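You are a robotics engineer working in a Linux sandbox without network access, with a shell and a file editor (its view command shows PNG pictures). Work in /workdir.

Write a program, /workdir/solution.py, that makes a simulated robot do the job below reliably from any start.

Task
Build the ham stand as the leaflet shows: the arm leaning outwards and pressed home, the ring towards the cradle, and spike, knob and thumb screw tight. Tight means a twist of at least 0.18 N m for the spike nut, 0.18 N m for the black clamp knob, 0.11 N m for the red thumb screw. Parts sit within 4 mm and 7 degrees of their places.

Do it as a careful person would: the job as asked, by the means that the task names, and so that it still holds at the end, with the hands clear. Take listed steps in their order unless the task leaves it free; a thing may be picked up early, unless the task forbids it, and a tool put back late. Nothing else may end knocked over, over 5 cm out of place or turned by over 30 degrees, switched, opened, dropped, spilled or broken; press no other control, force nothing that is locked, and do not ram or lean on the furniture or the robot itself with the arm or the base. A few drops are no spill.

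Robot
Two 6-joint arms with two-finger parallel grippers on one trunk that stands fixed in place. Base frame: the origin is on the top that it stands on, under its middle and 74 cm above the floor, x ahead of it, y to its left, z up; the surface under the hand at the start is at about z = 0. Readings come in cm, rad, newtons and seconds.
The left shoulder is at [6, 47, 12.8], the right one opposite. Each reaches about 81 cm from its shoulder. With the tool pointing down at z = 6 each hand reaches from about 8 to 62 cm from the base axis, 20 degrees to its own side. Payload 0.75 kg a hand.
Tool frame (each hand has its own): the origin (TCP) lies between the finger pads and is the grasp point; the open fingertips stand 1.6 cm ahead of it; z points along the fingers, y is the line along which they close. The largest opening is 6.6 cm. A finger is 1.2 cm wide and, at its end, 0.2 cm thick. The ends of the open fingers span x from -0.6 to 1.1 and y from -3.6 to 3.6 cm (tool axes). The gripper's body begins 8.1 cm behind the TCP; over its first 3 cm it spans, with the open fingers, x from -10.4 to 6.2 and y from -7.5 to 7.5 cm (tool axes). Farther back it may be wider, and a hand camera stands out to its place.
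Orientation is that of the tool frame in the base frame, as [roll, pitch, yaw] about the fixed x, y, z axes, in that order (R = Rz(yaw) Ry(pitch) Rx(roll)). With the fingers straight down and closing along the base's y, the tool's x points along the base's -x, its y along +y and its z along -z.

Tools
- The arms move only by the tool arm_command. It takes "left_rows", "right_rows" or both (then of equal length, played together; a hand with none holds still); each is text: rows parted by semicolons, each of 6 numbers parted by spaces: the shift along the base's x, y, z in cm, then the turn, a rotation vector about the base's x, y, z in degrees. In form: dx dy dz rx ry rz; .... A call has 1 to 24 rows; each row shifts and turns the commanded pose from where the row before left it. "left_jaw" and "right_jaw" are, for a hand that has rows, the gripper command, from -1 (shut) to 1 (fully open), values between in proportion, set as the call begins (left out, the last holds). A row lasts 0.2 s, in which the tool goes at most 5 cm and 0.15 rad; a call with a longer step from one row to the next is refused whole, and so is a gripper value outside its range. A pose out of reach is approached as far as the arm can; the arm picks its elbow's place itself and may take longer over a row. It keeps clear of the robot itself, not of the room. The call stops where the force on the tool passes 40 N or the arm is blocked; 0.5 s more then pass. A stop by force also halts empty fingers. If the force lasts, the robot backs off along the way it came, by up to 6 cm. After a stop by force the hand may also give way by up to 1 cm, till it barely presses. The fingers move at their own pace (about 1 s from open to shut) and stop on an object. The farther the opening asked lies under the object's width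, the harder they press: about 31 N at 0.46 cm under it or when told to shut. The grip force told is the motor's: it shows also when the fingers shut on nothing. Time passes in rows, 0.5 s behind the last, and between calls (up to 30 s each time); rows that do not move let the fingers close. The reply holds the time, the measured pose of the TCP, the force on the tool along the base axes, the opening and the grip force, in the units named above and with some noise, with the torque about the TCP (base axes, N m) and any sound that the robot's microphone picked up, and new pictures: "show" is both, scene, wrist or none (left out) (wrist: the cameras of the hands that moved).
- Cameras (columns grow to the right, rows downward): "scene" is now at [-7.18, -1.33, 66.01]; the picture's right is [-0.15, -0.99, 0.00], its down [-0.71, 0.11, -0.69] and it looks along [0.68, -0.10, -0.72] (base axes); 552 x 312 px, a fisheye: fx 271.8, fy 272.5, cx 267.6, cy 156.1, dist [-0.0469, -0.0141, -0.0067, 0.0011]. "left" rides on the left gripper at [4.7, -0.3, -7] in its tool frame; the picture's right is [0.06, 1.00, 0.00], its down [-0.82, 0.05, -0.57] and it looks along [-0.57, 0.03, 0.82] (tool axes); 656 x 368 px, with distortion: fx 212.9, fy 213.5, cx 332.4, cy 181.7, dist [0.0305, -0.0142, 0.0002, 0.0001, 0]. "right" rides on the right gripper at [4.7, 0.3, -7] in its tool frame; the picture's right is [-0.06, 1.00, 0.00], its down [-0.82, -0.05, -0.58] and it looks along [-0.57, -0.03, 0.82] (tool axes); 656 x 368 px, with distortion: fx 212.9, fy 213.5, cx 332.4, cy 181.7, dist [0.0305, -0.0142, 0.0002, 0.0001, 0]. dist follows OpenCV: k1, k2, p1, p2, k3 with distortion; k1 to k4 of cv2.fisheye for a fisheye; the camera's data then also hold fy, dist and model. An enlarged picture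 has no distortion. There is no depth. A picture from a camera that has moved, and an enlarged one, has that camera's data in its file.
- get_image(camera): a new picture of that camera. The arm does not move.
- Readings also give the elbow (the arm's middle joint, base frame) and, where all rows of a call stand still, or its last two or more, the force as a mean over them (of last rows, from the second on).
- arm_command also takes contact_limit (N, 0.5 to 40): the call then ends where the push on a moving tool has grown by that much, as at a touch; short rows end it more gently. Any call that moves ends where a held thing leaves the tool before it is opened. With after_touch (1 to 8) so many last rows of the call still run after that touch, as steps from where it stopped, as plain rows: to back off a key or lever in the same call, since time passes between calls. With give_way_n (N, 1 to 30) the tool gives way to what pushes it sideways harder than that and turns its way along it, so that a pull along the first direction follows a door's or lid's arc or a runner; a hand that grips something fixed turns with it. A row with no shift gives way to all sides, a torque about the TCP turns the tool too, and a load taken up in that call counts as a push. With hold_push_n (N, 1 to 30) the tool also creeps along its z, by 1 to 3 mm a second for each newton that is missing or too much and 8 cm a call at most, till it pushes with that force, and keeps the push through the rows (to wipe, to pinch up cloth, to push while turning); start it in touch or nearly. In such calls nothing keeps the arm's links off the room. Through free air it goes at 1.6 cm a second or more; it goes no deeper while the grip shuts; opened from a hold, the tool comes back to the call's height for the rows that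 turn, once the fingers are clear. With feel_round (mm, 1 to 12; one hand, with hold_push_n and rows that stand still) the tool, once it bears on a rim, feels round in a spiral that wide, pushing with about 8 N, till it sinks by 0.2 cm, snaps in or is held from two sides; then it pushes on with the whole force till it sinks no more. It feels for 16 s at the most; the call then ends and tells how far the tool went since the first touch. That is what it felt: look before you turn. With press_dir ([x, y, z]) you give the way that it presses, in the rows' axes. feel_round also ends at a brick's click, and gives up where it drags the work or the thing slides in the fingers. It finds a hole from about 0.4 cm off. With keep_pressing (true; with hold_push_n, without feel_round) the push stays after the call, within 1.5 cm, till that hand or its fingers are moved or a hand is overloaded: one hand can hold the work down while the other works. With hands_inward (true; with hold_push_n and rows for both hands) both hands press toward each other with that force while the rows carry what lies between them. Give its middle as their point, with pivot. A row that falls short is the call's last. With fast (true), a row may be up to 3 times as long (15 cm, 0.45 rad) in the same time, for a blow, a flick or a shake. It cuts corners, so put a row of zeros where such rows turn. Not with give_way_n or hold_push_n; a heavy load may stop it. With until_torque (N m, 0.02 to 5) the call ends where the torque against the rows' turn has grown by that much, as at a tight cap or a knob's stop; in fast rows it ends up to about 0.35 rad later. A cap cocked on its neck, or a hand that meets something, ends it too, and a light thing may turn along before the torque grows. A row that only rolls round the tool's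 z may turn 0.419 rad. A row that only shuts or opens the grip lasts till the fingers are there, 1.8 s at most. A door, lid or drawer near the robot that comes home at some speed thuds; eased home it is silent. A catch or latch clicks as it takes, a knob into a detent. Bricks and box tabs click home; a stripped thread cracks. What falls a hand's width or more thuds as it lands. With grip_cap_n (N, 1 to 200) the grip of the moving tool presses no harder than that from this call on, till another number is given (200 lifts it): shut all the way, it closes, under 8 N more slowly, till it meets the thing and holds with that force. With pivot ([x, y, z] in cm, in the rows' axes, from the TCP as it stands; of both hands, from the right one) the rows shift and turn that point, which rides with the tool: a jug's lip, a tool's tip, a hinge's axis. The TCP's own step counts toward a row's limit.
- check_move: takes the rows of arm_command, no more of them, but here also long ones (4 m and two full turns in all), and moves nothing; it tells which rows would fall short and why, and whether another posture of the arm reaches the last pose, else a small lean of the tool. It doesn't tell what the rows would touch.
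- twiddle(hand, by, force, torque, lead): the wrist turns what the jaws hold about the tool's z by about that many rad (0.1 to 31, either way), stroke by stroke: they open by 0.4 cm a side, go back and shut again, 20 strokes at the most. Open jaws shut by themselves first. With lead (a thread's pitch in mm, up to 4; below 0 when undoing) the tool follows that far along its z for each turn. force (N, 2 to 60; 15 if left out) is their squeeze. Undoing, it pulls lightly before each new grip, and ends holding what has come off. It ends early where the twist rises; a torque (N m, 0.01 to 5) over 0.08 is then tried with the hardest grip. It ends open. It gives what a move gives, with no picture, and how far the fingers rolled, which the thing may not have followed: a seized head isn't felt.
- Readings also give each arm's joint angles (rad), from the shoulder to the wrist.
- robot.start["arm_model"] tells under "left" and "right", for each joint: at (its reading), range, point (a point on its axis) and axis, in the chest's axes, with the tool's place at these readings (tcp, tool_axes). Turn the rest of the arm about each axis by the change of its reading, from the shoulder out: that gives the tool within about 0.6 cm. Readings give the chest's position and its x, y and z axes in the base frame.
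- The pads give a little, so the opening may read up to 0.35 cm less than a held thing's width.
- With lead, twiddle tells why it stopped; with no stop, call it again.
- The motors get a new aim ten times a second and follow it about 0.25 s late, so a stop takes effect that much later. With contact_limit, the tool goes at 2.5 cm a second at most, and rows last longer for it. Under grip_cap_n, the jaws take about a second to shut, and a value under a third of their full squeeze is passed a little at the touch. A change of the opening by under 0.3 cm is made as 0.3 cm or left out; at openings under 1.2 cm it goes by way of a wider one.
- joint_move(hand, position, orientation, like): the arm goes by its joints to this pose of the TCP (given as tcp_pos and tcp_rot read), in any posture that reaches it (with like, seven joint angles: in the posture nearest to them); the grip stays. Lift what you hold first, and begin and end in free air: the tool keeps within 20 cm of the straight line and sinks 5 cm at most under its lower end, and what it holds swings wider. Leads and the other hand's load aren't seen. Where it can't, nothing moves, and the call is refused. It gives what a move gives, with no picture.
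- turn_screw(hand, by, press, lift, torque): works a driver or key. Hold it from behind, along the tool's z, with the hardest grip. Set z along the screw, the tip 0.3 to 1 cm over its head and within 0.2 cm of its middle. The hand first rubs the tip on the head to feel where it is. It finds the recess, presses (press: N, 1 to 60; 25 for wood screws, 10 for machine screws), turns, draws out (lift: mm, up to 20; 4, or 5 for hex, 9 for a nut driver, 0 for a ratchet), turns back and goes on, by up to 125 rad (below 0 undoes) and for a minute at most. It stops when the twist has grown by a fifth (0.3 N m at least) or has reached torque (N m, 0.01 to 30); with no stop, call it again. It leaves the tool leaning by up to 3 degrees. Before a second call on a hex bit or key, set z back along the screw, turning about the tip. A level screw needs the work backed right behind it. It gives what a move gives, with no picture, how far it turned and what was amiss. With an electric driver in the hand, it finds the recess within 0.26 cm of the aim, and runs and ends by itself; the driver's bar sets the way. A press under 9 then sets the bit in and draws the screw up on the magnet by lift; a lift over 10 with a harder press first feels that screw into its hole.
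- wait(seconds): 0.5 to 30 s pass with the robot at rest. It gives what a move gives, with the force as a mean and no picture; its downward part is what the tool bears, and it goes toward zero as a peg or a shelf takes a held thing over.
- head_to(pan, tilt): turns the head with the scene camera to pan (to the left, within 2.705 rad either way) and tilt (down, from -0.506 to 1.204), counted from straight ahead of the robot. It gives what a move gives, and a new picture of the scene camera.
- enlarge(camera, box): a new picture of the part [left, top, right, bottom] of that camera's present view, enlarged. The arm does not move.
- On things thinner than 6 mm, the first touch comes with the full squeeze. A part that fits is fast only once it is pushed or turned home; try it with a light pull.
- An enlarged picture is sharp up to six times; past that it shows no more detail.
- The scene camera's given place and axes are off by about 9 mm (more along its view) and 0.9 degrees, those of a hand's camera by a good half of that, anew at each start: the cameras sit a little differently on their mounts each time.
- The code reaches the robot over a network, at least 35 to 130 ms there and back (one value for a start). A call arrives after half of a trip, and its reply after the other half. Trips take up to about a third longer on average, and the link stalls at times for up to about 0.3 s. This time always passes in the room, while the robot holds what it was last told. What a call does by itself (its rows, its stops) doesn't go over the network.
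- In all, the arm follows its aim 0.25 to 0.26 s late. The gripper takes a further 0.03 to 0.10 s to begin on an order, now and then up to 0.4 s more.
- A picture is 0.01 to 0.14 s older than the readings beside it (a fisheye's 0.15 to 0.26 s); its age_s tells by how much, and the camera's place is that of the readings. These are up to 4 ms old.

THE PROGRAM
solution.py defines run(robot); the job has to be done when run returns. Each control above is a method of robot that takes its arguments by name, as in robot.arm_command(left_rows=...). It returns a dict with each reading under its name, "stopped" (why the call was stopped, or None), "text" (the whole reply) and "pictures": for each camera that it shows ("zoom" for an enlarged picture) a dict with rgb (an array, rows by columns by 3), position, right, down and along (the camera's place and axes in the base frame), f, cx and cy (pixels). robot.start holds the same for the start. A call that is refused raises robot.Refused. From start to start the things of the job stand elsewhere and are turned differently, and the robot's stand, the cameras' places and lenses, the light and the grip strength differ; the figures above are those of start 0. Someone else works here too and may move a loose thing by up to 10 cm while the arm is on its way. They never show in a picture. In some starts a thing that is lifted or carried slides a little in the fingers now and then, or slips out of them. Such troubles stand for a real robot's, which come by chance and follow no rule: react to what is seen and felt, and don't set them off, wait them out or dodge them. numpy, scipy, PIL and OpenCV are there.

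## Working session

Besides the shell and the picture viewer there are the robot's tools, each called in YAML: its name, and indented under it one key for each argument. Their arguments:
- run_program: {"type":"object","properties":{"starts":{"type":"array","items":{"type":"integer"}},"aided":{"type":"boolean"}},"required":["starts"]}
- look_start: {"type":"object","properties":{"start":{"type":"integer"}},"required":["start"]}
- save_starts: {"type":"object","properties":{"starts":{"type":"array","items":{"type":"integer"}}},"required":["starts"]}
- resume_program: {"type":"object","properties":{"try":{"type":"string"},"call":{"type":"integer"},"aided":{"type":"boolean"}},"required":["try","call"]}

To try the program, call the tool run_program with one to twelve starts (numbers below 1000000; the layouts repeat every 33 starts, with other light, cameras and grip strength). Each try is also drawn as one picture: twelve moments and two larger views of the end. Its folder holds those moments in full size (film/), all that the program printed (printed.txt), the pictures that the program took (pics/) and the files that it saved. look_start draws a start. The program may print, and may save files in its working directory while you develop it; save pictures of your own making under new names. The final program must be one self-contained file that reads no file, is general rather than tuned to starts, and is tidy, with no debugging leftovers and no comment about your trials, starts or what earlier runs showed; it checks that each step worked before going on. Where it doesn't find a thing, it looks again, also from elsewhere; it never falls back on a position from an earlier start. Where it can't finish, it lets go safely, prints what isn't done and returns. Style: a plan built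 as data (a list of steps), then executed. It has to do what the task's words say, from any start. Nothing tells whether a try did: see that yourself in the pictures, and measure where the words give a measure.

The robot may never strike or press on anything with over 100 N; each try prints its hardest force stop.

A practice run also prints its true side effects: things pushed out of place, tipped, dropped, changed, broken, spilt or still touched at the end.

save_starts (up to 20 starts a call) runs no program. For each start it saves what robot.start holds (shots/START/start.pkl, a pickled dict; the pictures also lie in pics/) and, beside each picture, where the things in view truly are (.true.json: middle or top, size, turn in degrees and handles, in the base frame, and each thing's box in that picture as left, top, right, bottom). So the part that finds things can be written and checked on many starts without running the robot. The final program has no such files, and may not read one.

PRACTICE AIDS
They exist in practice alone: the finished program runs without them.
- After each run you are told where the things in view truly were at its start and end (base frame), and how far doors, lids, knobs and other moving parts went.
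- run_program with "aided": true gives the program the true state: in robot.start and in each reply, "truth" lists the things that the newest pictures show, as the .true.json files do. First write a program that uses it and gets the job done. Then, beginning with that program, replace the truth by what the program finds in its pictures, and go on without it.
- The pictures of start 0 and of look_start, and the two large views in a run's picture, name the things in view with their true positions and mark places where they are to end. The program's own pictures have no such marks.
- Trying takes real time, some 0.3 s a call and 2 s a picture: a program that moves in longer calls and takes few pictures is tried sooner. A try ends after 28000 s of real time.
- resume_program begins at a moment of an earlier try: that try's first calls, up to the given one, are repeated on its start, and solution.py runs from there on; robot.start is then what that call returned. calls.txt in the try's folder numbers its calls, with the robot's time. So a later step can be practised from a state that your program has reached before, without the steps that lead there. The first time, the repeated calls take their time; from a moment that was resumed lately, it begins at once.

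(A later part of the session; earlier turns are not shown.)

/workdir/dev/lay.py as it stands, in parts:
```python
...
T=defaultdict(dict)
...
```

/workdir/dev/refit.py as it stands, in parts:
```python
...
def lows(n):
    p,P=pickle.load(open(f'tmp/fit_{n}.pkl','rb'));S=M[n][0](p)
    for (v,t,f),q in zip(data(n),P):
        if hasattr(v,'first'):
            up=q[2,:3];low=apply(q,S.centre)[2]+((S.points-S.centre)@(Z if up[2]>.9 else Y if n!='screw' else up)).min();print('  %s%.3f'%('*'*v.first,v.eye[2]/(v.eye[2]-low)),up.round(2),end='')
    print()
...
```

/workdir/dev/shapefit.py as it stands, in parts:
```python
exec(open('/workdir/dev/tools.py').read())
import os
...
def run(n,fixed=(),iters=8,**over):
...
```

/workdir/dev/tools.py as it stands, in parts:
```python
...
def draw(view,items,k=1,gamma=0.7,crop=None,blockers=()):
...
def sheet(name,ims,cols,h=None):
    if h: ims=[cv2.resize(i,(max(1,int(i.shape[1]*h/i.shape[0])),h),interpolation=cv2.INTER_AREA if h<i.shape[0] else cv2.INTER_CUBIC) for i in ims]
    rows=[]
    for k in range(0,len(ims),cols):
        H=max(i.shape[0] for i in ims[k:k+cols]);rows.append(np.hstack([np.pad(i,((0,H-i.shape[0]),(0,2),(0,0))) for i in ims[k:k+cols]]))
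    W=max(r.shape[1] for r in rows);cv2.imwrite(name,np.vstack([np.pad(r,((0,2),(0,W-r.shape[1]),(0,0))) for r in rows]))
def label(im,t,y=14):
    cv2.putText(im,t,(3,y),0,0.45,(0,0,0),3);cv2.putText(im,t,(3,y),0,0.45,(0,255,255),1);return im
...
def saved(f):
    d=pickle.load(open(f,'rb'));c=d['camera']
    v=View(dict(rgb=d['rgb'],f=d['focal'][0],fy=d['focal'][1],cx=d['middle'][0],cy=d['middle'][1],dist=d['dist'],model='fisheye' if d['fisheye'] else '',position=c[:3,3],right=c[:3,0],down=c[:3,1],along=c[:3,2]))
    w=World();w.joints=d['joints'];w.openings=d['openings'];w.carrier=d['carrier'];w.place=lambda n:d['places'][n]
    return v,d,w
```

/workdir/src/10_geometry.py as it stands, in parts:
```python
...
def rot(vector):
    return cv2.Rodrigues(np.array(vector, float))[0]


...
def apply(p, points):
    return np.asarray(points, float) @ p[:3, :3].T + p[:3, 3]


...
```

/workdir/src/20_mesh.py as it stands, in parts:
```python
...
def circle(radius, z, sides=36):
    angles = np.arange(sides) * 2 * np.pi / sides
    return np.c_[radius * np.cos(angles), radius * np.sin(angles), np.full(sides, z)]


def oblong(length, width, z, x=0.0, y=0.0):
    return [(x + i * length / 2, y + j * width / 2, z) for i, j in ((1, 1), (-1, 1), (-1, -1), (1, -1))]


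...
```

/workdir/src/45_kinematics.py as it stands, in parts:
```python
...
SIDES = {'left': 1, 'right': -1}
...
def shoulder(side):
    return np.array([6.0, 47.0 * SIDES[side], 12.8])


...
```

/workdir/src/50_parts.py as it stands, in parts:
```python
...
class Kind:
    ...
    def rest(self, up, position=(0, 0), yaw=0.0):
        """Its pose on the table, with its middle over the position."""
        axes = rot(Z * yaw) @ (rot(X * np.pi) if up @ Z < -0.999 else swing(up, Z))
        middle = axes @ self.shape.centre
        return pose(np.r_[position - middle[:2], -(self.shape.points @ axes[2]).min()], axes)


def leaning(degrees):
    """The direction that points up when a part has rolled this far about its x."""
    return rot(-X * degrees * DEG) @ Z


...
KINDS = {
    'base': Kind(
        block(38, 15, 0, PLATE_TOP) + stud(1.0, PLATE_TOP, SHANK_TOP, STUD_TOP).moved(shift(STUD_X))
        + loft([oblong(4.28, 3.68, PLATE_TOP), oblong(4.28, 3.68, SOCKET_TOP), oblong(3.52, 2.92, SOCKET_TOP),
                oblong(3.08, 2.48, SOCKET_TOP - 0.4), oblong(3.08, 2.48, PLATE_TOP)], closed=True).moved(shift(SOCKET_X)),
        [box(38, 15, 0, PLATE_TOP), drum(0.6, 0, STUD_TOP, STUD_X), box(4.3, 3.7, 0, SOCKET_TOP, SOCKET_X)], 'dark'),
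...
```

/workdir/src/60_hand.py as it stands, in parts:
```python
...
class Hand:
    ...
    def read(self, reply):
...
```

```bash
cd /workdir && cat dev/dbg.py dev/e9.py dev/tools.py dev/refit.py dev/build.sh dev/lay.py
```

```text
# ---- development aids (not part of the final program)
import pickle, time
np.set_printoptions(precision=2, suppress=True, linewidth=220)
SHOTS = [0]
def truth_of(reply): return {t['name'].split()[-1]: t for t in reply.get('truth', [])}
_observe = Eyes.observe
_match = Eyes.match
def match_dbg(self, view, shape, chain, blockers, *a, **k):
    prior = self.world.belief.locate(chain); r = _match(self, view, shape, chain, blockers, *a, **k)
    name = next((n for n, kind in KINDS.items() if kind.shape is shape), 'fingers')
    if not hasattr(view, 'n'):
        SHOTS[0] += 1; view.n = SHOTS[0]; view.im = (255 * (view.rgb[..., ::-1] / 255.) ** .7).astype('uint8'); view.k = 0
    if r is not None:
        ch = r.update[2]
        print(f'   #{view.n} {view.source} {name} sup {r.support:.2f} surp {r.surprise:.1f} d', ch[:3], (ch[3:] / DEG).round(1))
        p = nudge(prior, ch); pts, _ = view.outline(shape, p, blockers, count=250)
        for a in view.project(apply(p, pts)):
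            cv2.circle(view.im, (int(round(a[0] * 16)), int(round(a[1] * 16))), 12, [(255, 255, 0), (255, 0, 255), (0, 255, 255), (0, 255, 0)][view.k % 4], -1, cv2.LINE_AA, 4)
        view.k += 1; cv2.putText(view.im, f'#{view.n} {name} {r.support:.2f} {r.surprise:.1f}', (3, 14 * view.k), 0, .45, (255, 0, 0), 1)
        pickle.dump(dict(rgb=view.rgb, focal=view.focal, middle=view.middle, dist=view.dist, fisheye=view.fisheye, camera=view.camera, place=p, prior=prior, cov=r.update[1], name=name, source=view.source,
                         carrier=dict(self.world.carrier), places={n: self.world.place(n) for n in list(self.world.carrier) + list(SIDES)}, joints=dict(self.world.joints), openings=dict(self.world.openings)), open(f'v{view.n:03d}_{name}.pkl', 'wb')) if KEEP else None
    cv2.imwrite(f'v{view.n:03d}.jpg', view.im)
    return r
Eyes.match = match_dbg
KEEP = True
def lay_truth(world, T, sigma=0.3):
    for n, t in T.items():
        if n == 'leaflet':
            world.furniture.append(box(19.3, 42, 0, 26.5, frame=pose(np.r_[t['centre'][:2], 0], rot(Z * (t['yaw'] + 90) * DEG))))
            continue
        k = KINDS[n]; up = Z if t['tilt'] < 45 else leaning(102) if n == 'screw' else Y
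        world.lay(n, k.rest(up, np.array(t['centre'][:2]), t['yaw'] * DEG), sigma, 2 * DEG, (0.3 if up is Z else 1.5) * DEG)
def facing(yaw, tilt=0):
    x = np.array([np.cos(yaw), np.sin(yaw), 0]); return np.c_[x, np.cross(-Z, x), -Z] @ rot(Y * tilt)
def setup(robot):
    world = World(); hands = {s: Hand(robot, world, s) for s in SIDES}; eyes = Eyes(robot, world, hands)
    import json, os
    s = int(os.getcwd().split('start')[-1].split('_')[0]) % 33
    T = {t['name'].split()[-1]: t for c in ('scene', 'left', 'right') for t in json.load(open(f'/workdir/shots/{s}/pics/000_{c}.true.json'))['things']}
    lay_truth(world, T)
    for s in SIDES: print('fingers', eyes.observe_fingers(eyes.wide[s]))
    return world, hands, eyes
def park(hand): hand.travel(pose((24, 50 * SIDES[hand.side], 32), facing(np.pi)), margin=3)
def run(robot):
    world, hands, eyes = setup(robot)
    for h in hands.values(): park(h)
    rng = np.random.default_rng(0)
    for s, h in hands.items():
        n = 0; base = world.place('base')
        while n < 7:
            target = apply(base, [rng.uniform(-12, 12), 0, 2]); R = rot(np.r_[rng.normal(0, .4, 2), 0]) @ facing(rng.uniform(0, 6.28))
            tool = pose(target - R @ (np.array([4.7, 0, -7]) + rng.uniform(20, 26) * unit(np.array([-.4, 0, .9]))), R); q = joints_for(s, tool)
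            if leeway(q) < .1 or h.space().room(q) < 2.9: continue
            h.travel(tool, margin=3); n += 1; print(s, q, 'miss', gap(h.tool, tool)[:3])
            v = eyes.shoot(s); eyes.observe(v, 'base')
            if n < 3: eyes.observe_fingers(v)
        for name in ('dish', 'cradle', 'nut', 'spacer') if s == 'left' else ('arm', 'ring', 'knob', 'washer', 'screw', 'holder'):
            n = 0; c = apply(world.place(name), KINDS[name].shape.centre)
            for k in range(300):
                R = rot(np.r_[rng.normal(0, .3, 2), 0]) @ facing(rng.uniform(0, 6.28))
                tool = pose(c - R @ (np.array([4.7, 0, -7]) + (12 + KINDS[name].shape.radius * 1.2) * unit(np.array([-.35, 0, .9]))), R); q = joints_for(s, tool)
                if leeway(q) < .1 or h.space().room(q) < 1.5: continue
                h.travel(tool); n += 1; m = [gap(h.tool, tool)[:3]]
                for j in range(3): h.slide(tool); m.append(gap(h.tool, tool)[:3])
                print(s, name, 'miss', *m)
                v = eyes.shoot(s, apply(world.place(name), KINDS[name].cloud)); eyes.observe(v, name)
                if n == 3: break
        park(h)
import glob,pickle,sys,json,time
for f in sorted(glob.glob('/workdir/src/*.py')): exec(compile(open(f).read(),f,'exec'))
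np.set_printoptions(precision=3, suppress=True, linewidth=200)
def draw(view,items,k=1,gamma=0.7,crop=None,blockers=()):
    im=(255*(view.rgb[...,::-1]/255.)**gamma).astype('uint8');im=cv2.resize(im,None,fx=k,fy=k,interpolation=cv2.INTER_CUBIC)
    allp=[]
    for i,(s,p) in enumerate(items):
        pts,_=view.outline(s,p,blockers,count=500);u=(view.project(apply(p,pts))+.5)*k-.5;allp.append(u)
        for a in u: cv2.circle(im,(int(round(a[0]*16)),int(round(a[1]*16))),10,[(255,255,0),(255,0,255),(0,255,255),(0,255,0)][i%4],-1,cv2.LINE_AA,4)
    if crop is not None and len(np.vstack(allp)):
        u=np.vstack(allp);lo=np.maximum(u.min(0)-crop,0).astype(int);hi=(u.max(0)+crop).astype(int);im=im[lo[1]:hi[1],lo[0]:hi[0]]
    return im
def sheet(name,ims,cols,h=None):
    if h: ims=[cv2.resize(i,(max(1,int(i.shape[1]*h/i.shape[0])),h),interpolation=cv2.INTER_AREA if h<i.shape[0] else cv2.INTER_CUBIC) for i in ims]
    rows=[]
    for k in range(0,len(ims),cols):
        H=max(i.shape[0] for i in ims[k:k+cols]);rows.append(np.hstack([np.pad(i,((0,H-i.shape[0]),(0,2),(0,0))) for i in ims[k:k+cols]]))
    W=max(r.shape[1] for r in rows);cv2.imwrite(name,np.vstack([np.pad(r,((0,2),(0,W-r.shape[1]),(0,0))) for r in rows]))
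def label(im,t,y=14):
    cv2.putText(im,t,(3,y),0,0.45,(0,0,0),3);cv2.putText(im,t,(3,y),0,0.45,(0,255,255),1);return im
def close(n,run='006_start0'): return View(pickle.load(open(f'/workdir/runs/{run}/{n}.pkl','rb'))[0])
def ortho(view,plane,x0,x1,y0,y1,k=60,gamma=.6):
    """picture rectified onto the xy plane of a pose, with a cm grid"""
    xs=np.arange(x0,x1,1/k);ys=np.arange(y1,y0,-1/k);g=np.stack(np.meshgrid(xs,ys),-1);P=apply(plane,np.dstack([g,0*g[...,0]]))
    im=(255*(view.sample(view.project(P),view.rgb)[...,::-1]/255.)**gamma).astype('uint8').copy()
    for x in range(int(np.ceil(x0)),int(x1)+1):
        for y in range(int(np.ceil(y0)),int(y1)+1): cv2.drawMarker(im,(int(round((x-x0)*k)),int(round((y1-y)*k))),(255,255,0),0,7)
        cv2.putText(im,str(x),(int((x-x0)*k)-4,12),0,.4,(0,255,255),1)
    for y in range(int(np.ceil(y0)),int(y1)+1): cv2.putText(im,str(y),(2,int((y1-y)*k)+4),0,.4,(0,255,255),1)
    return im
def saved(f):
    d=pickle.load(open(f,'rb'));c=d['camera']
    v=View(dict(rgb=d['rgb'],f=d['focal'][0],fy=d['focal'][1],cx=d['middle'][0],cy=d['middle'][1],dist=d['dist'],model='fisheye' if d['fisheye'] else '',position=c[:3,3],right=c[:3,0],down=c[:3,1],along=c[:3,2]))
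    w=World();w.joints=d['joints'];w.openings=d['openings'];w.carrier=d['carrier'];w.place=lambda n:d['places'][n]
    return v,d,w
exec(open('/workdir/dev/shapefit.py').read().split("if __name__")[0])
def arm2(p):
    s=loft([oblong(3-2*p['c'],2.4-2*p['c'],-p['th']),oblong(3,2.4,p['c']-p['th']),oblong(3,2.4,0)])
    t=np.linspace(0,1,11);lo=p['a0']*(1-t)+p['a1']*t+p['a2']*4*t*(1-t);hi=p['b0']*(1-t)+p['b1']*t+p['b2']*4*t*(1-t)
    def ring(y,i): z=i+t*(p['H']-2*i);return np.r_[np.c_[lo+i,0*t+y,z],np.c_[hi-i,0*t+y,z][::-1]]
    w=p['w']/2;b=p['bv'];pr=[(w-b+b*np.sin(a),b-b*np.cos(a)) for a in np.radians([15,45,75])];pr=[(y-pr[-1][0]+w,i-pr[0][1]) for y,i in pr]
    pr=[(w-p['by'],0),(w-p['by']*p['m'],p['bv']*p['m']),(w,p['bv'])]
    S=s+loft([ring(-y,i) for y,i in pr[::-1]]+[ring(y,i) for y,i in pr])+stud_(p).moved(shift(p['sx']))
    return S
def stud_(p): return block(p['n'],p['n'],p['H'],p['H']+p['nh'])+lathe([(p['sr'],p['H']+p['nh']),(p['sr'],p['top']-.22),(p['tip'],p['top'])],16)
M['arm']=(arm2,dict(th=2.28,c=.2,a0=-2.09,a1=.72,a2=-.128,b0=2.07,b1=4.31,b2=-.925,w=3.4,H=12.2,n=1.19,nh=.585,sx=2.48,top=14.9,sr=.385,tip=.22,bv=.25,by=.25,m=.36))
M['dish']=(lambda p:lathe([(p['r0'],0),(p['r1'],p['h']),(p['ri'],p['h']),(p['ri'],p['t']+.4),(p['ri']-.1,p['t']+.2),(p['ri']-.3,p['t']+.07),(p['ri']-.6,p['t']),(p['r'],p['t']),(p['r'],0)],48,True),dict(h=1.9,ri=5.0,r1=5.35,r0=5.4,t=.35,r=.78))
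_data=data
def data(n):
    out=_data(n)
    for run in('014_start0','014_start9'):
        if n=='dish' and run[-1]=='0': continue
        for k,f in enumerate(sorted(glob.glob(f'runs/{run}/v*_{n}.pkl'))):
            v,d,w=saved(f);v.first=k==0;v.block=w.shapes(n);out.append((v,d,f))
    return out
_init=init
def init(n,S,v,t):
    if 'place' not in t: return _init(n,S,v,t)
    G=[t['place']]+seek(S,[t['prior']],v,1.5)
    if n=='nut': G=seek(S,[KINDS[n].rest(Y,apply(t['prior'],S.centre)[:2],a) for a in np.arange(0,6.28,.15)],v,1)
    return max([fit(S,g,spread(.8,2*DEG),[v],reach=r) for g in G for r in(4,10)],key=lambda b:b[2])
def lows(n):
    p,P=pickle.load(open(f'tmp/fit_{n}.pkl','rb'));S=M[n][0](p)
    for (v,t,f),q in zip(data(n),P):
        if hasattr(v,'first'):
            up=q[2,:3];low=apply(q,S.centre)[2]+((S.points-S.centre)@(Z if up[2]>.9 else Y if n!='screw' else up)).min();print('  %s%.3f'%('*'*v.first,v.eye[2]/(v.eye[2]-low)),up.round(2),end='')
    print()
if __name__=='__main__':
    a=run('arm',fixed=('m',));lows('arm');d=run('dish',fixed=('r1',));lows('dish')
    sheet('tmp/a.png',a[8:]+d,5,360)
#!/bin/bash
# usage: build.sh [dev files appended after src]
cd /workdir; cat src/*.py "$@" > solution.py; python -m py_compile solution.py && wc -l solution.py; rm -rf __pycache__
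import json,pickle,numpy as np
from collections import defaultdict
T=defaultdict(dict)
for s in range(33):
    for c in ['scene','left','right']:
        for t in json.load(open(f'shots/{s}/pics/000_{c}.true.json'))['things']:
            T[s][t['name']]=t
L=np.array([6,47]);R=np.array([6,-47])
if __name__=='__main__':
  for s in range(33):
    b=T[s]['slate stand base'];c=np.array(b['centre'][:2]);a=np.radians(b['yaw']);u=np.array([np.cos(a),np.sin(a)])
    st=c-12*u;so=c+14*u
    d=lambda p:'%2.0f/%2.0f'%(np.linalg.norm(p-L),np.linalg.norm(p-R))
    print('%2d'%s,'yaw%5.0f'%b['yaw'],'stud',st.round().astype(int),d(st),'sock',so.round().astype(int),d(so),'|',' '.join(n.split()[-1][:4]+' '+d(np.array(t['centre'][:2])) for n,t in sorted(T[s].items(),key=lambda x:x[0].split()[-1]) if n not in('slate stand base','leaflet')))
  for n in T[0]:
    P=np.array([T[s][n]['centre'] for s in range(33) if n in T[s]])
    print(n,P.min(0),P.max(0),{tuple(T[s][n]['size'])+(T[s][n]['tilt'],) for s in range(33) if n in T[s]})
```

View /workdir/start0/pics/000_scene.png

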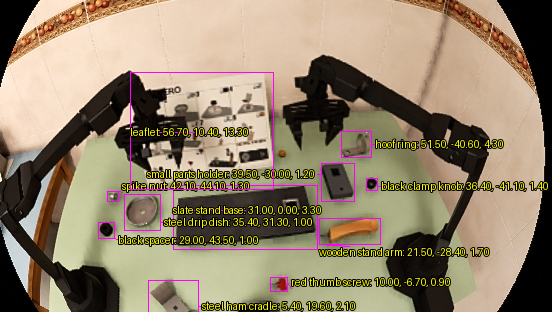

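```bash
cd /workdir && python dev/lay.py | cut -c1-200; cat > dev/top.py <<'EOF'
exec(open('/workdir/dev/tools.py').read())
import json
def truth(s): return {t['name'].split()[-1]: t for c in ('scene', 'left', 'right') for t in json.load(open(f'/workdir/shots/{s}/pics/000_{c}.true.json'))['things']}
def top(T,k=2.2):
    im=np.full((int(85*k),int(150*k),3),255,'uint8');px=lambda p:(int((75-p[1])*k),int((75-p[0])*k))
    for s in SIDES:
        cv2.circle(im,px(shoulder(s)),int(10*k),(0,0,0),1);cv2.circle(im,px(shoulder(s)),int(55*k),(200,200,200),1)
    for n,t in T.items():
        a=np.radians(t['yaw']);c=np.array(t['centre'][:2]);R=rot(Z*a)[:2,:2]
        if n=='leaflet': P=np.array(oblong(42,19.3,0))[:,:2]@R.T+c
        else:
            kd=KINDS[n];up=Z if t['tilt']<45 else leaning(102) if n=='screw' else Y
            P=cv2.convexHull(apply(kd.rest(up,c,a),kd.cloud)[:,:2].astype('f4'))[:,0]
        cv2.polylines(im,[np.array([px(p) for p in P])],True,(0,0,200) if n in('screw',) else (0,0,0),1)
        if n=='base': cv2.circle(im,px(c-11*R[:,0]),3,(255,0,0),-1);cv2.drawMarker(im,px(c+13.5*R[:,0]),(0,128,0),3,6)
        else: cv2.putText(im,n[:2],px(c+[2,-2]),0,.35,(200,0,200),1)
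    return im
if __name__=='__main__':
    sheet('tmp/a.png',[label(top(truth(s)),str(s)) for s in range(33)],5)
EOF
python dev/top.py
```

```text
 0 yaw  -90 stud [31 12] 43/64 sock [ 31 -14] 66/41 | arm 77/24 crad 27/67 dish 33/84 hold 84/38 knob 93/31 nut 36/98 ring 99/46 scre 54/40 spac 23/93 wash 78/57
 1 yaw  -90 stud [36 -3] 58/53 sock [ 36 -29] 82/35 | arm 112/24 crad 63/34 dish 41/69 hold 100/39 knob 72/24 nut 64/63 ring 90/16 scre 104/56 spac 52/87 wash 81/23
 2 yaw   98 stud [36 -7] 62/50 sock [33 19] 39/71 | arm 70/24 crad 29/102 dish 46/92 hold 79/40 knob 47/49 nut 29/65 ring 92/25 scre 75/29 spac 33/87 wash 55/40
 3 yaw   96 stud [ 45 -16] 74/50 sock [42 10] 52/67 | arm 101/41 crad 34/60 dish 45/85 hold 91/40 knob 57/50 nut 33/67 ring 72/28 scre 95/14 spac 16/86 wash 62/41
 4 yaw  -90 stud [36  7] 50/62 sock [ 36 -19] 72/41 | arm 106/34 crad 26/79 dish 41/80 hold 89/41 knob 64/31 nut 54/86 ring 86/23 scre 96/33 spac 55/101 wash 94/54
 5 yaw  -85 stud [34  1] 54/55 sock [ 36 -25] 78/37 | arm 69/28 crad 49/47 dish 36/78 hold 93/34 knob 91/16 nut 29/91 ring 107/25 scre 103/33 spac 52/81 wash 108/39
 6 yaw   93 stud [27 -4] 55/48 sock [26 22] 32/72 | arm 80/43 crad 19/88 dish 51/80 hold 91/40 knob 81/25 nut 49/92 ring 70/32 scre 93/28 spac 58/61 wash 91/17
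 7 yaw  -90 stud [36 -3] 58/53 sock [ 36 -29] 82/35 | arm 110/29 crad 28/68 dish 40/68 hold 100/39 knob 82/53 nut 54/77 ring 79/19 scre 111/43 spac 44/93 wash 100/21
 8 yaw  -90 stud [26 12] 40/62 sock [ 26 -14] 64/39 | arm 66/49 crad 28/67 dish 32/82 hold 82/33 knob 89/44 nut 45/85 ring 97/16 scre 81/45 spac 26/95 wash 72/24
 9 yaw  -91 stud [34 19] 40/72 sock [34 -7] 61/49 | arm 91/34 crad 18/82 dish 39/57 hold 79/40 knob 85/23 nut 27/106 ring 65/32 scre 76/19 spac 28/67 wash 80/60
10 yaw  143 stud [35 -2] 57/54 sock [14 14] 34/61 | arm 86/17 crad 21/82 dish 38/96 hold 82/44 knob 89/38 nut 28/85 ring 70/30 scre 67/40 spac 24/97 wash 97/42
11 yaw  -90 stud [36 -3] 58/53 sock [ 36 -29] 82/35 | arm 94/24 crad 32/63 dish 50/72 hold 100/39 knob 112/41 nut 44/68 ring 73/25 scre 106/28 spac 50/46 wash 103/14
12 yaw   32 stud [17 -6] 54/43 sock [39  8] 51/64 | arm 79/49 crad 20/75 dish 22/98 hold 86/42 knob 76/39 nut 43/78 ring 97/32 scre 81/17 spac 34/72 wash 79/28
13 yaw  -90 stud [31  7] 47/60 sock [ 31 -19] 71/38 | arm 71/53 crad 53/41 dish 43/78 hold 89/36 knob 79/23 nut 29/70 ring 77/18 scre 98/14 spac 28/88 wash 84/42
14 yaw  -25 stud [18 -1] 49/48 sock [ 41 -12] 69/50 | arm 109/40 crad 34/69 dish 50/75 hold 91/40 knob 76/33 nut 38/95 ring 75/24 scre 83/45 spac 18/80 wash 82/33
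15 yaw  -90 stud [36  7] 50/62 sock [ 36 -19] 72/41 | arm 79/17 crad 27/69 dish 51/82 hold 91/40 knob 90/25 nut 23/84 ring 64/32 scre 99/31 spac 47/53 wash 69/61
16 yaw   78 stud [22 -4] 54/45 sock [27 21] 33/71 | arm 74/45 crad 49/109 dish 52/95 hold 82/44 knob 58/60 nut 38/93 ring 70/31 scre 66/57 spac 54/73 wash 85/20
17 yaw    0 stud [19 -2] 51/47 sock [45 -2] 63/59 | arm 89/31 crad 24/88 dish 56/93 hold 82/44 knob 88/18 nut 43/94 ring 70/30 scre 88/41 spac 35/90 wash 93/42
18 yaw  -90 stud [36 12] 46/66 sock [ 36 -14] 68/45 | arm 75/54 crad 27/97 dish 53/94 hold 86/42 knob 77/28 nut 56/107 ring 91/22 scre 93/36 spac 37/58 wash 99/55
19 yaw   79 stud [33 -9] 62/47 sock [38 17] 44/72 | arm 90/35 crad 30/65 dish 49/98 hold 79/40 knob 70/30 nut 26/76 ring 70/24 scre 55/41 spac 15/92 wash 96/22
20 yaw  -90 stud [26 17] 36/67 sock [26 -9] 59/43 | arm 79/46 crad 19/84 dish 45/93 hold 77/36 knob 52/43 nut 27/103 ring 79/17 scre 67/49 spac 29/91 wash 61/55
21 yaw  -10 stud [15 -7] 55/41 sock [ 41 -12] 69/50 | arm 96/27 crad 33/62 dish 37/91 hold 93/34 knob 77/26 nut 24/73 ring 100/48 scre 85/42 spac 41/73 wash 107/16
22 yaw  -33 stud [20 11] 38/60 sock [41 -3] 61/56 | arm 98/38 crad 20/81 dish 49/97 hold 82/44 knob 88/25 nut 35/102 ring 70/28 scre 73/37 spac 24/98 wash 89/17
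23 yaw -165 stud [39 -1] 58/56 sock [14 -8] 56/40 | arm 110/37 crad 34/68 dish 46/83 hold 91/40 knob 86/29 nut 36/80 ring 86/19 scre 77/32 spac 35/89 wash 104/30
24 yaw  -90 stud [26 17] 36/67 sock [26 -9] 59/43 | arm 54/62 crad 29/65 dish 37/107 hold 77/36 knob 64/50 nut 25/85 ring 76/20 scre 89/37 spac 16/81 wash 66/30
25 yaw  -90 stud [36  7] 50/62 sock [ 36 -19] 72/41 | arm 81/30 crad 28/69 dish 54/93 hold 91/40 knob 96/31 nut 63/69 ring 109/41 scre 83/14 spac 34/71 wash 101/52
26 yaw  145 stud [ 36 -19] 72/41 sock [15 -4] 52/44 | arm 104/51 crad 36/62 dish 57/91 hold 100/39 knob 81/17 nut 48/74 ring 87/27 scre 89/37 spac 29/74 wash 115/35
27 yaw   26 stud [ 17 -11] 60/37 sock [41  0] 59/58 | arm 104/29 crad 26/71 dish 36/73 hold 91/40 knob 108/52 nut 57/77 ring 78/29 scre 88/29 spac 35/85 wash 100/29
28 yaw  -95 stud [22  9] 41/59 sock [ 20 -17] 65/34 | arm 66/56 crad 25/77 dish 44/76 hold 91/40 knob 81/29 nut 34/89 ring 93/22 scre 83/52 spac 45/97 wash 106/34
29 yaw  -90 stud [26 17] 36/67 sock [26 -9] 59/43 | arm 79/25 crad 43/84 dish 35/103 hold 77/36 knob 72/44 nut 28/88 ring 90/46 scre 80/22 spac 15/81 wash 48/48
30 yaw    0 stud [ 20 -12] 61/37 sock [ 46 -12] 71/53 | arm 61/63 crad 47/54 dish 56/93 hold 86/42 knob 78/23 nut 31/76 ring 79/31 scre 94/38 spac 33/86 wash 99/29
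31 yaw  -90 stud [36 17] 42/71 sock [36 -9] 64/48 | arm 88/39 crad 19/82 dish 43/94 hold 82/44 knob 81/29 nut 54/75 ring 59/41 scre 77/49 spac 32/68 wash 68/59
32 yaw  -90 stud [36 17] 42/71 sock [36 -9] 64/48 | arm 89/61 crad 37/60 dish 19/79 hold 82/44 knob 76/22 nut 21/90 ring 75/31 scre 93/48 spac 32/106 wash 52/49
slate stand base [ 21.3 -15.    3.3] [43.6  8.1  3.3] {(38.0, 15.0, 6.5, 0)}
steel drip dish [16.   8.9  1. ] [59.5 53.6  1. ] {(10.9, 10.9, 1.9, 0)}
black spacer [ 7.1 -1.6  1. ] [60.3 54.2  1. ] {(4.2, 4.2, 2.0, 0)}
steel ham cradle [  0.5 -15.1   2.1] [55.  50.5  2.1] {(5.0, 12.4, 4.2, 0)}
hoof ring [  8.4 -57.8   4.3] [54.  -9.6  4.3] {(8.7, 7.0, 8.6, 0)}
thick brass washer [ 12.1 -64.2   0.5] [59.9 -0.1  0.5] {(2.7, 2.7, 0.9, 0)}
spike nut [ 7.  -0.3  1.3] [61.6 55.5  1.3] {(2.6, 2.6, 4.0, 90)}
wooden stand arm [  8.1 -64.    1.7] [61.5  5.1  2.1] {(6.4, 3.4, 17.2, 90), (6.4, 3.4, 17.2, 80)}
black clamp knob [ 11.9 -58.2   1.4] [58.1  1.1  1.4] {(3.4, 3.4, 2.8, 0)}
red thumb screw [ 10.  -56.    0.9] [61.7 -5.6  0.9] {(3.4, 1.7, 4.0, 102)}
small parts holder [ 34.5 -45.    1.2] [ 44.8 -25.    1.2] {(12.0, 7.0, 2.4, 0)}
leaflet [ 55.2 -21.9  13.3] [67.  16.3 13.3] {(42.0, 19.3, 26.5, 0)}
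```

View /workdir/tmp/a.png

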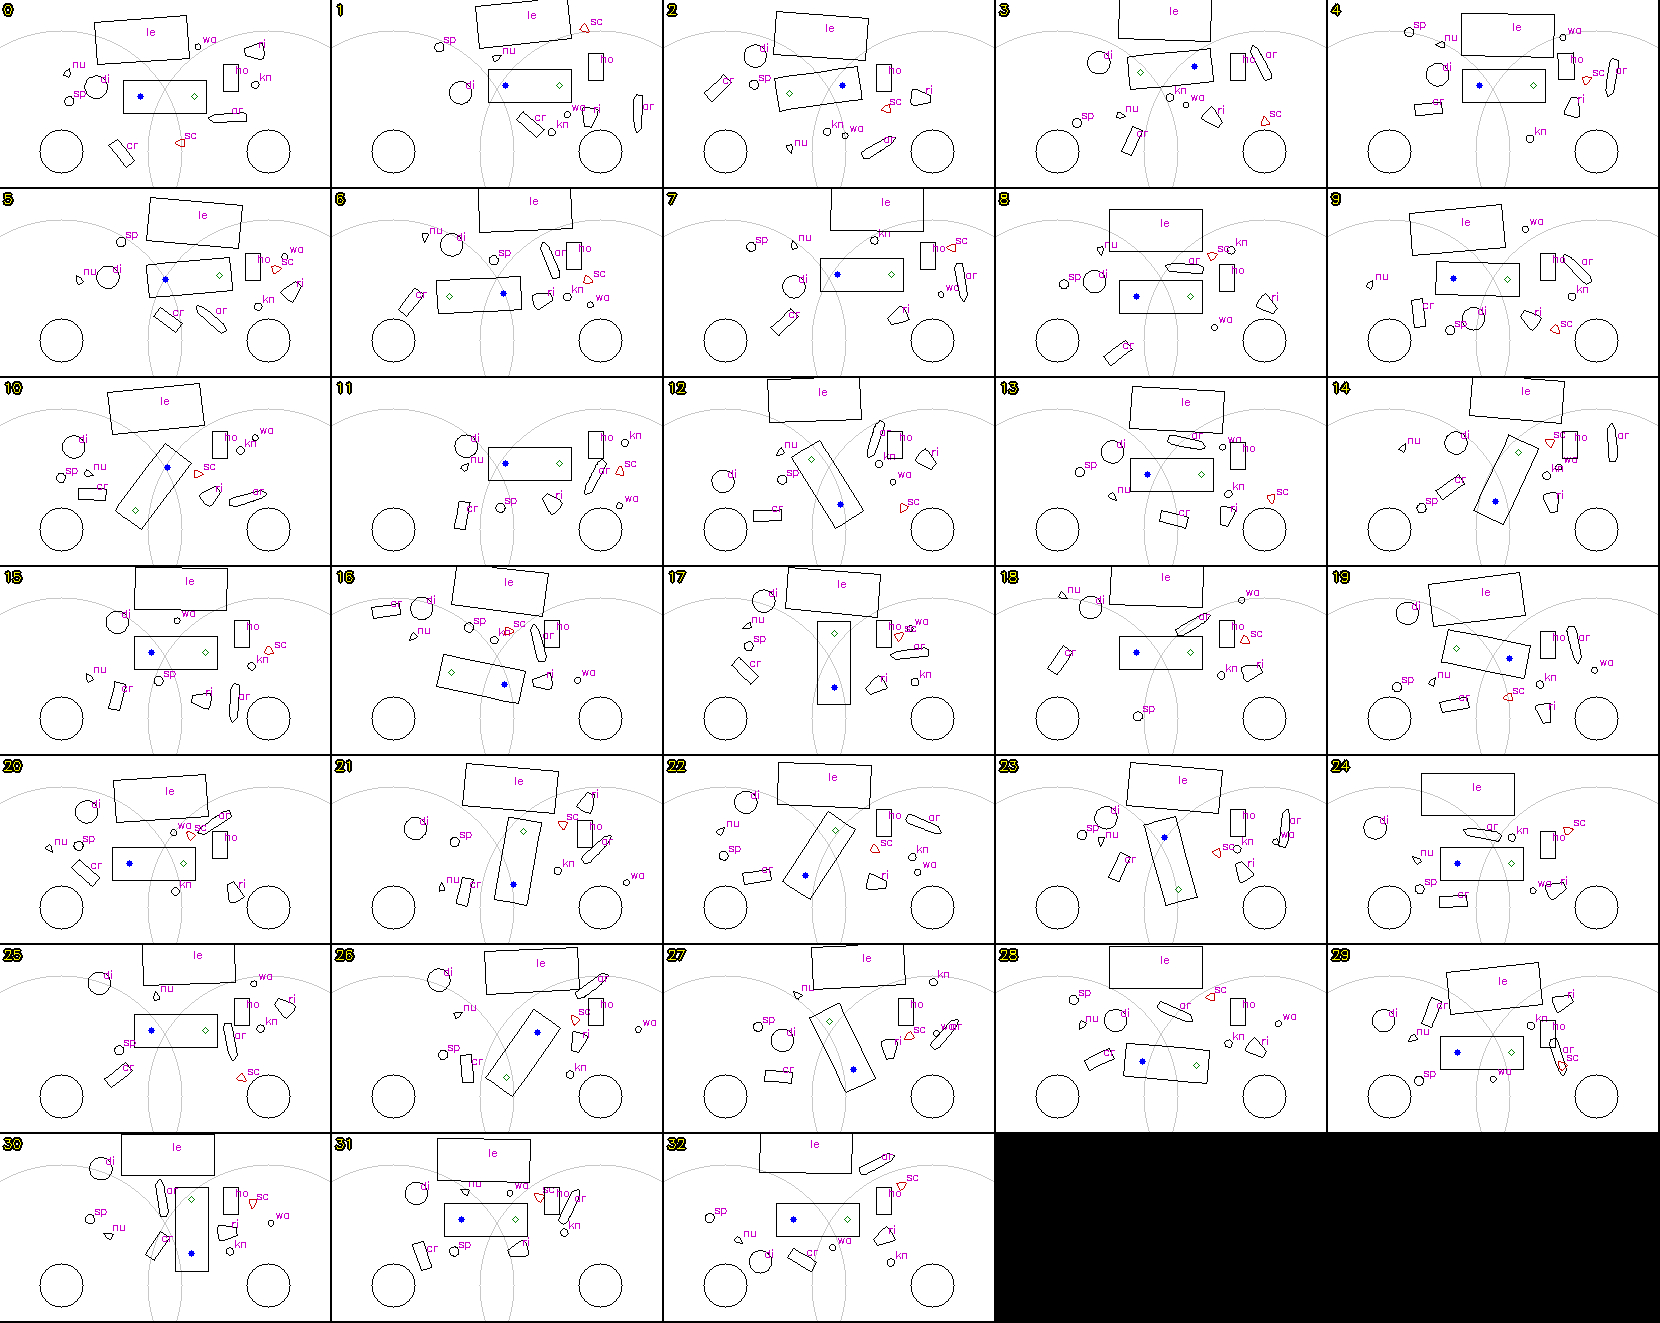

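```bash
cd /workdir && ls runs/006_start0 runs/008_start31 | tr '\n' ' '; ls runs/014_start0/*arm.pkl runs/014_start9/*arm.pkl; cat > tmp/t.py <<'EOF'
exec(open('/workdir/dev/tools.py').read())
ims=[]
for f in sorted(glob.glob('runs/014_start*/v*_arm.pkl')):
    v,d,w=saved(f);ims.append(draw(v,[],1))
sheet('tmp/a.png',ims,3,420)
EOF
python tmp/t.py
```

```text
runs/006_start0: arm0.pkl arm0.png arm1.pkl arm1.png arm2.pkl arm2.png arm3.pkl arm3.png calls.txt cradle0.pkl cradle0.png cradle1.pkl cradle1.png cradle2.pkl cradle2.png cradle3.pkl cradle3.png dish0.pkl dish0.png dish1.pkl dish1.png dish2.pkl dish2.png dish3.pkl dish3.png film film.png holder0.pkl holder0.png holder1.pkl holder1.png holder2.pkl holder2.png holder3.pkl holder3.png knob0.pkl knob0.png knob1.pkl knob1.png knob2.pkl knob2.png knob3.pkl knob3.png log.pkl nut0.pkl nut0.png nut1.pkl nut1.png nut2.pkl nut2.png nut3.pkl nut3.png pics printed.txt ring1.pkl ring1.png ring2.pkl ring2.png ring3.pkl ring3.png screw0.pkl screw0.png screw1.pkl screw1.png screw2.pkl screw2.png screw3.pkl screw3.png socket0.pkl socket0.png socket1.pkl socket1.png socket2.pkl socket2.png socket3.pkl socket3.png solution.py spacer0.pkl spacer0.png spacer1.pkl spacer1.png spacer2.pkl spacer2.png spacer3.pkl spacer3.png stud1.pkl stud1.png stud2.pkl stud2.png stud3.pkl stud3.png washer1.pkl washer1.png  runs/008_start31: arm1.pkl arm1.png arm2.pkl arm2.png arm3.pkl arm3.png arm5.pkl arm5.png calls.txt cradle0.pkl cradle0.png cradle1.pkl cradle1.png cradle2.pkl cradle2.png cradle3.pkl cradle3.png cradle4.pkl cradle4.png cradle5.pkl cradle5.png film film.png knob0.pkl knob0.png knob1.pkl knob1.png knob2.pkl knob2.png knob3.pkl knob3.png knob4.pkl knob4.png knob5.pkl knob5.png log.pkl pics printed.txt ring1.pkl ring1.png ring2.pkl ring2.png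 ring3.pkl ring3.png ring4.pkl ring4.png ring5.pkl ring5.png screw1.pkl screw1.png screw2.pkl screw2.png socket1.pkl socket1.png socket2.pkl socket2.png socket3.pkl socket3.png socket5.pkl socket5.png solution.py stud1.pkl stud1.png stud2.pkl stud2.png stud3.pkl stud3.png stud4.pkl stud4.png stud5.pkl stud5.png runs/014_start0/v029_arm.pkl
runs/014_start0/v030_arm.pkl
runs/014_start0/v031_arm.pkl
runs/014_start9/v029_arm.pkl
runs/014_start9/v030_arm.pkl
runs/014_start9/v031_arm.pkl
```

View /workdir/tmp/a.png

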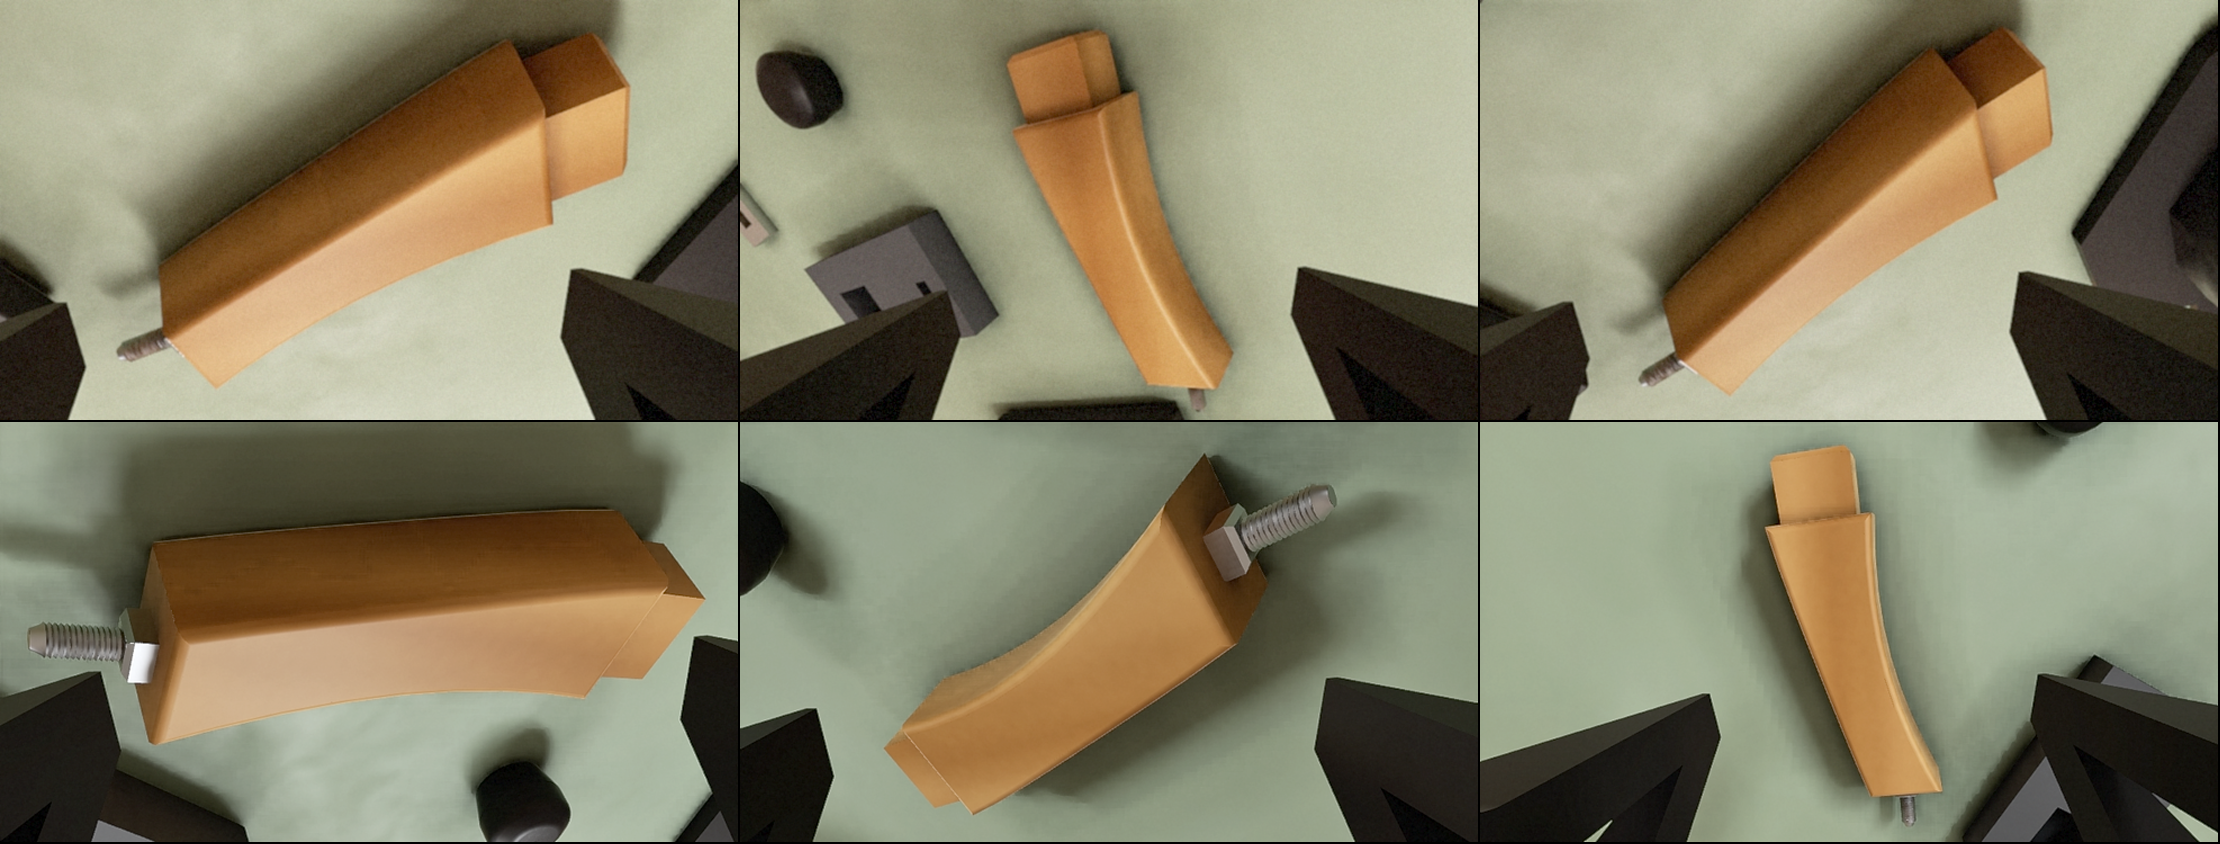

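```bash
cd /workdir && sed -n 1,200p dev/shapefit.py | tail -50; cat > tmp/t.py <<'EOF'
exec(open('/workdir/dev/refit.py').read().split("if __name__=='__main__':\n    a=")[0])
a=run('arm',fixed=('m','w','bv','by'));lows('arm')
sheet('tmp/a.png',a,5,330)
EOF
time python tmp/t.py
```

```text
    out=[]
    for run,s in(('006_start0',0),('008_start31',31)):
        T={t['name'].split()[-1]:t for t in json.load(open(f'/workdir/shots/{s}/pics/000_scene.true.json'))['things']}
        for nm in([n] if n!='base' else['stud','socket']):
          for f in sorted(glob.glob(f'/workdir/runs/{run}/{nm}?.pkl')):
            if n=='knob' and s==0: continue
            o=pickle.load(open(f,'rb'));t=T.get(n) or o[2]
            out.append((View(o[0]),t,f))
    return out
def init(n,S,v,t):
    c=np.array(t['centre']);y=t['yaw']*DEG
    if t['tilt']>45:
        G=[pose(c,rot(Z*y)@rot(X*s*t['tilt']*DEG))@shift(*-S.centre) for s in(1,-1)]
        if n=='nut': G=[pose(c,rot(Z*a)@rot(X*np.pi/2))@shift(*-S.centre) for a in np.arange(0,6.28,.15)]
    else: G=[pose(c,rot(Z*y))@shift(*-S.centre)]
    e=v.eye
    G=[shift(*e)@turn(w*DEG)@shift(*-e)@g for g in G for w in ([v.camera[:3,2]*a for a in(-4,0,4)] if n!='nut' else [0*Z])]
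    best=[fit(S,g,spread(.8,4*DEG),[v],reach=8) for g in seek(S,G,v,2.5,keep=2)]
    return max(best,key=lambda b:b[2])
def run(n,fixed=(),iters=8,**over):
    fn,p=M[n];p=dict(p,**over);S=fn(p);D=data(n);P=[]
    for v,t,f in D:
        q,c,s=init(n,S,v,t);P.append(q)
    keys=[k for k in p if k not in fixed]
    for it,width in enumerate(np.geomspace(6,1.,iters).tolist()+[1.]*4):
        S=fn(p);Sd=[fn(dict(p,**{k:p[k]+1e-4})) for k in keys];nk=len(keys);N=nk+6*len(D)
        A=np.diag([1/.2**2]*nk+([1/.5**2]*3+[1/.05**2]*3)*len(D));bb=np.zeros(N);sup=[]
        for i,(v,t,f) in enumerate(D):
            pts,al=v.outline(S,P[i],count=700)
            if len(pts)<10: sup.append(0);continue
            E=S.edges;d=E[:,1]-E[:,0];sh=np.clip(np.einsum('pek,ek->pe',pts[:,None]-E[None,:,0],d)/np.sum(d*d,1),0,1)
            idx=np.linalg.norm(E[None,:,0]+sh[...,None]*d-pts[:,None],axis=2).argmin(1);sh=sh[np.arange(len(pts)),idx][:,None]
            px,nr=v.across(P[i],pts,al);off,cl=v.edges_near(px,nr,int(2.5*width)+1)
            w=cl*np.exp(-.5*(off/width)**2);sup.append((cl*(abs(off)<1.5)).max(1).mean());w/=w.sum(1,keepdims=True)+.2
            W=apply(P[i],pts);sl=np.stack([np.sum((v.project(W+.01*a)-px)*nr,1)/.01 for a in np.eye(3)],1)
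            J=np.zeros((len(pts),N));J[:,nk+6*i:nk+6*i+6]=np.c_[sl,np.cross(W-P[i][:3,3],sl)]
            for j,s2 in enumerate(Sd):
                if len(s2.edges)!=len(E): continue
                dp=(s2.edges[idx,0]*(1-sh)+s2.edges[idx,1]*sh-pts)/1e-4@P[i][:3,:3].T;J[:,j]=np.sum(dp*sl,1)
            A+=.25/width**2*(J.T*w.sum(1))@J;bb+=.25/width**2*J.T@(w*off).sum(1)
        x=np.linalg.solve(A,bb)
        for j,k in enumerate(keys): p[k]+=x[j]
        P=[nudge(q,x[nk+6*i:nk+6*i+6]) for i,q in enumerate(P)]
    print(n,{k:round(float(v),3) for k,v in p.items()},np.round(sup,2));S=fn(p)
    pickle.dump((p,P),open(f'/workdir/tmp/fit_{n}.pkl','wb'))
    return [label(draw(v,[(S,q)],1,crop=12),os.path.basename(f)[:-4]) for (v,t,f),q in zip(D,P)]
if __name__=='__main__':
    ims=[]
    for n in sys.argv[1:]: r=run(n);ims+=r[:1]+r[1::2][:4]
    sheet('/workdir/tmp/a.png',ims,7,270)
arm {'th': 2.249, 'c': 0.2, 'a0': -2.107, 'a1': 0.677, 'a2': -0.137, 'b0': 2.083, 'b1': 4.29, 'b2': -0.909, 'w': 3.4, 'H': 12.218, 'n': 1.202, 'nh': 0.558, 'sx': 2.486, 'top': 14.837, 'sr': 0.381, 'tip': 0.121, 'bv': 0.25, 'by': 0.25, 'm': 0.36} [0.77 0.81 0.73 0.8  0.86 0.76 0.83 0.86 0.78 0.8  0.76 0.75 0.74 0.78]
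  *0.991 [-0.01  1.   -0.  ]  0.997 [0.   1.   0.01]  0.990 [-0.  1.  0.]  *0.990 [-0.  1.  0.]  0.987 [-0.01  1.    0.  ]  0.998 [-0.05  1.   -0.05]
real	0m5.552s
user	0m8.539s
sys	0m0.459s
```

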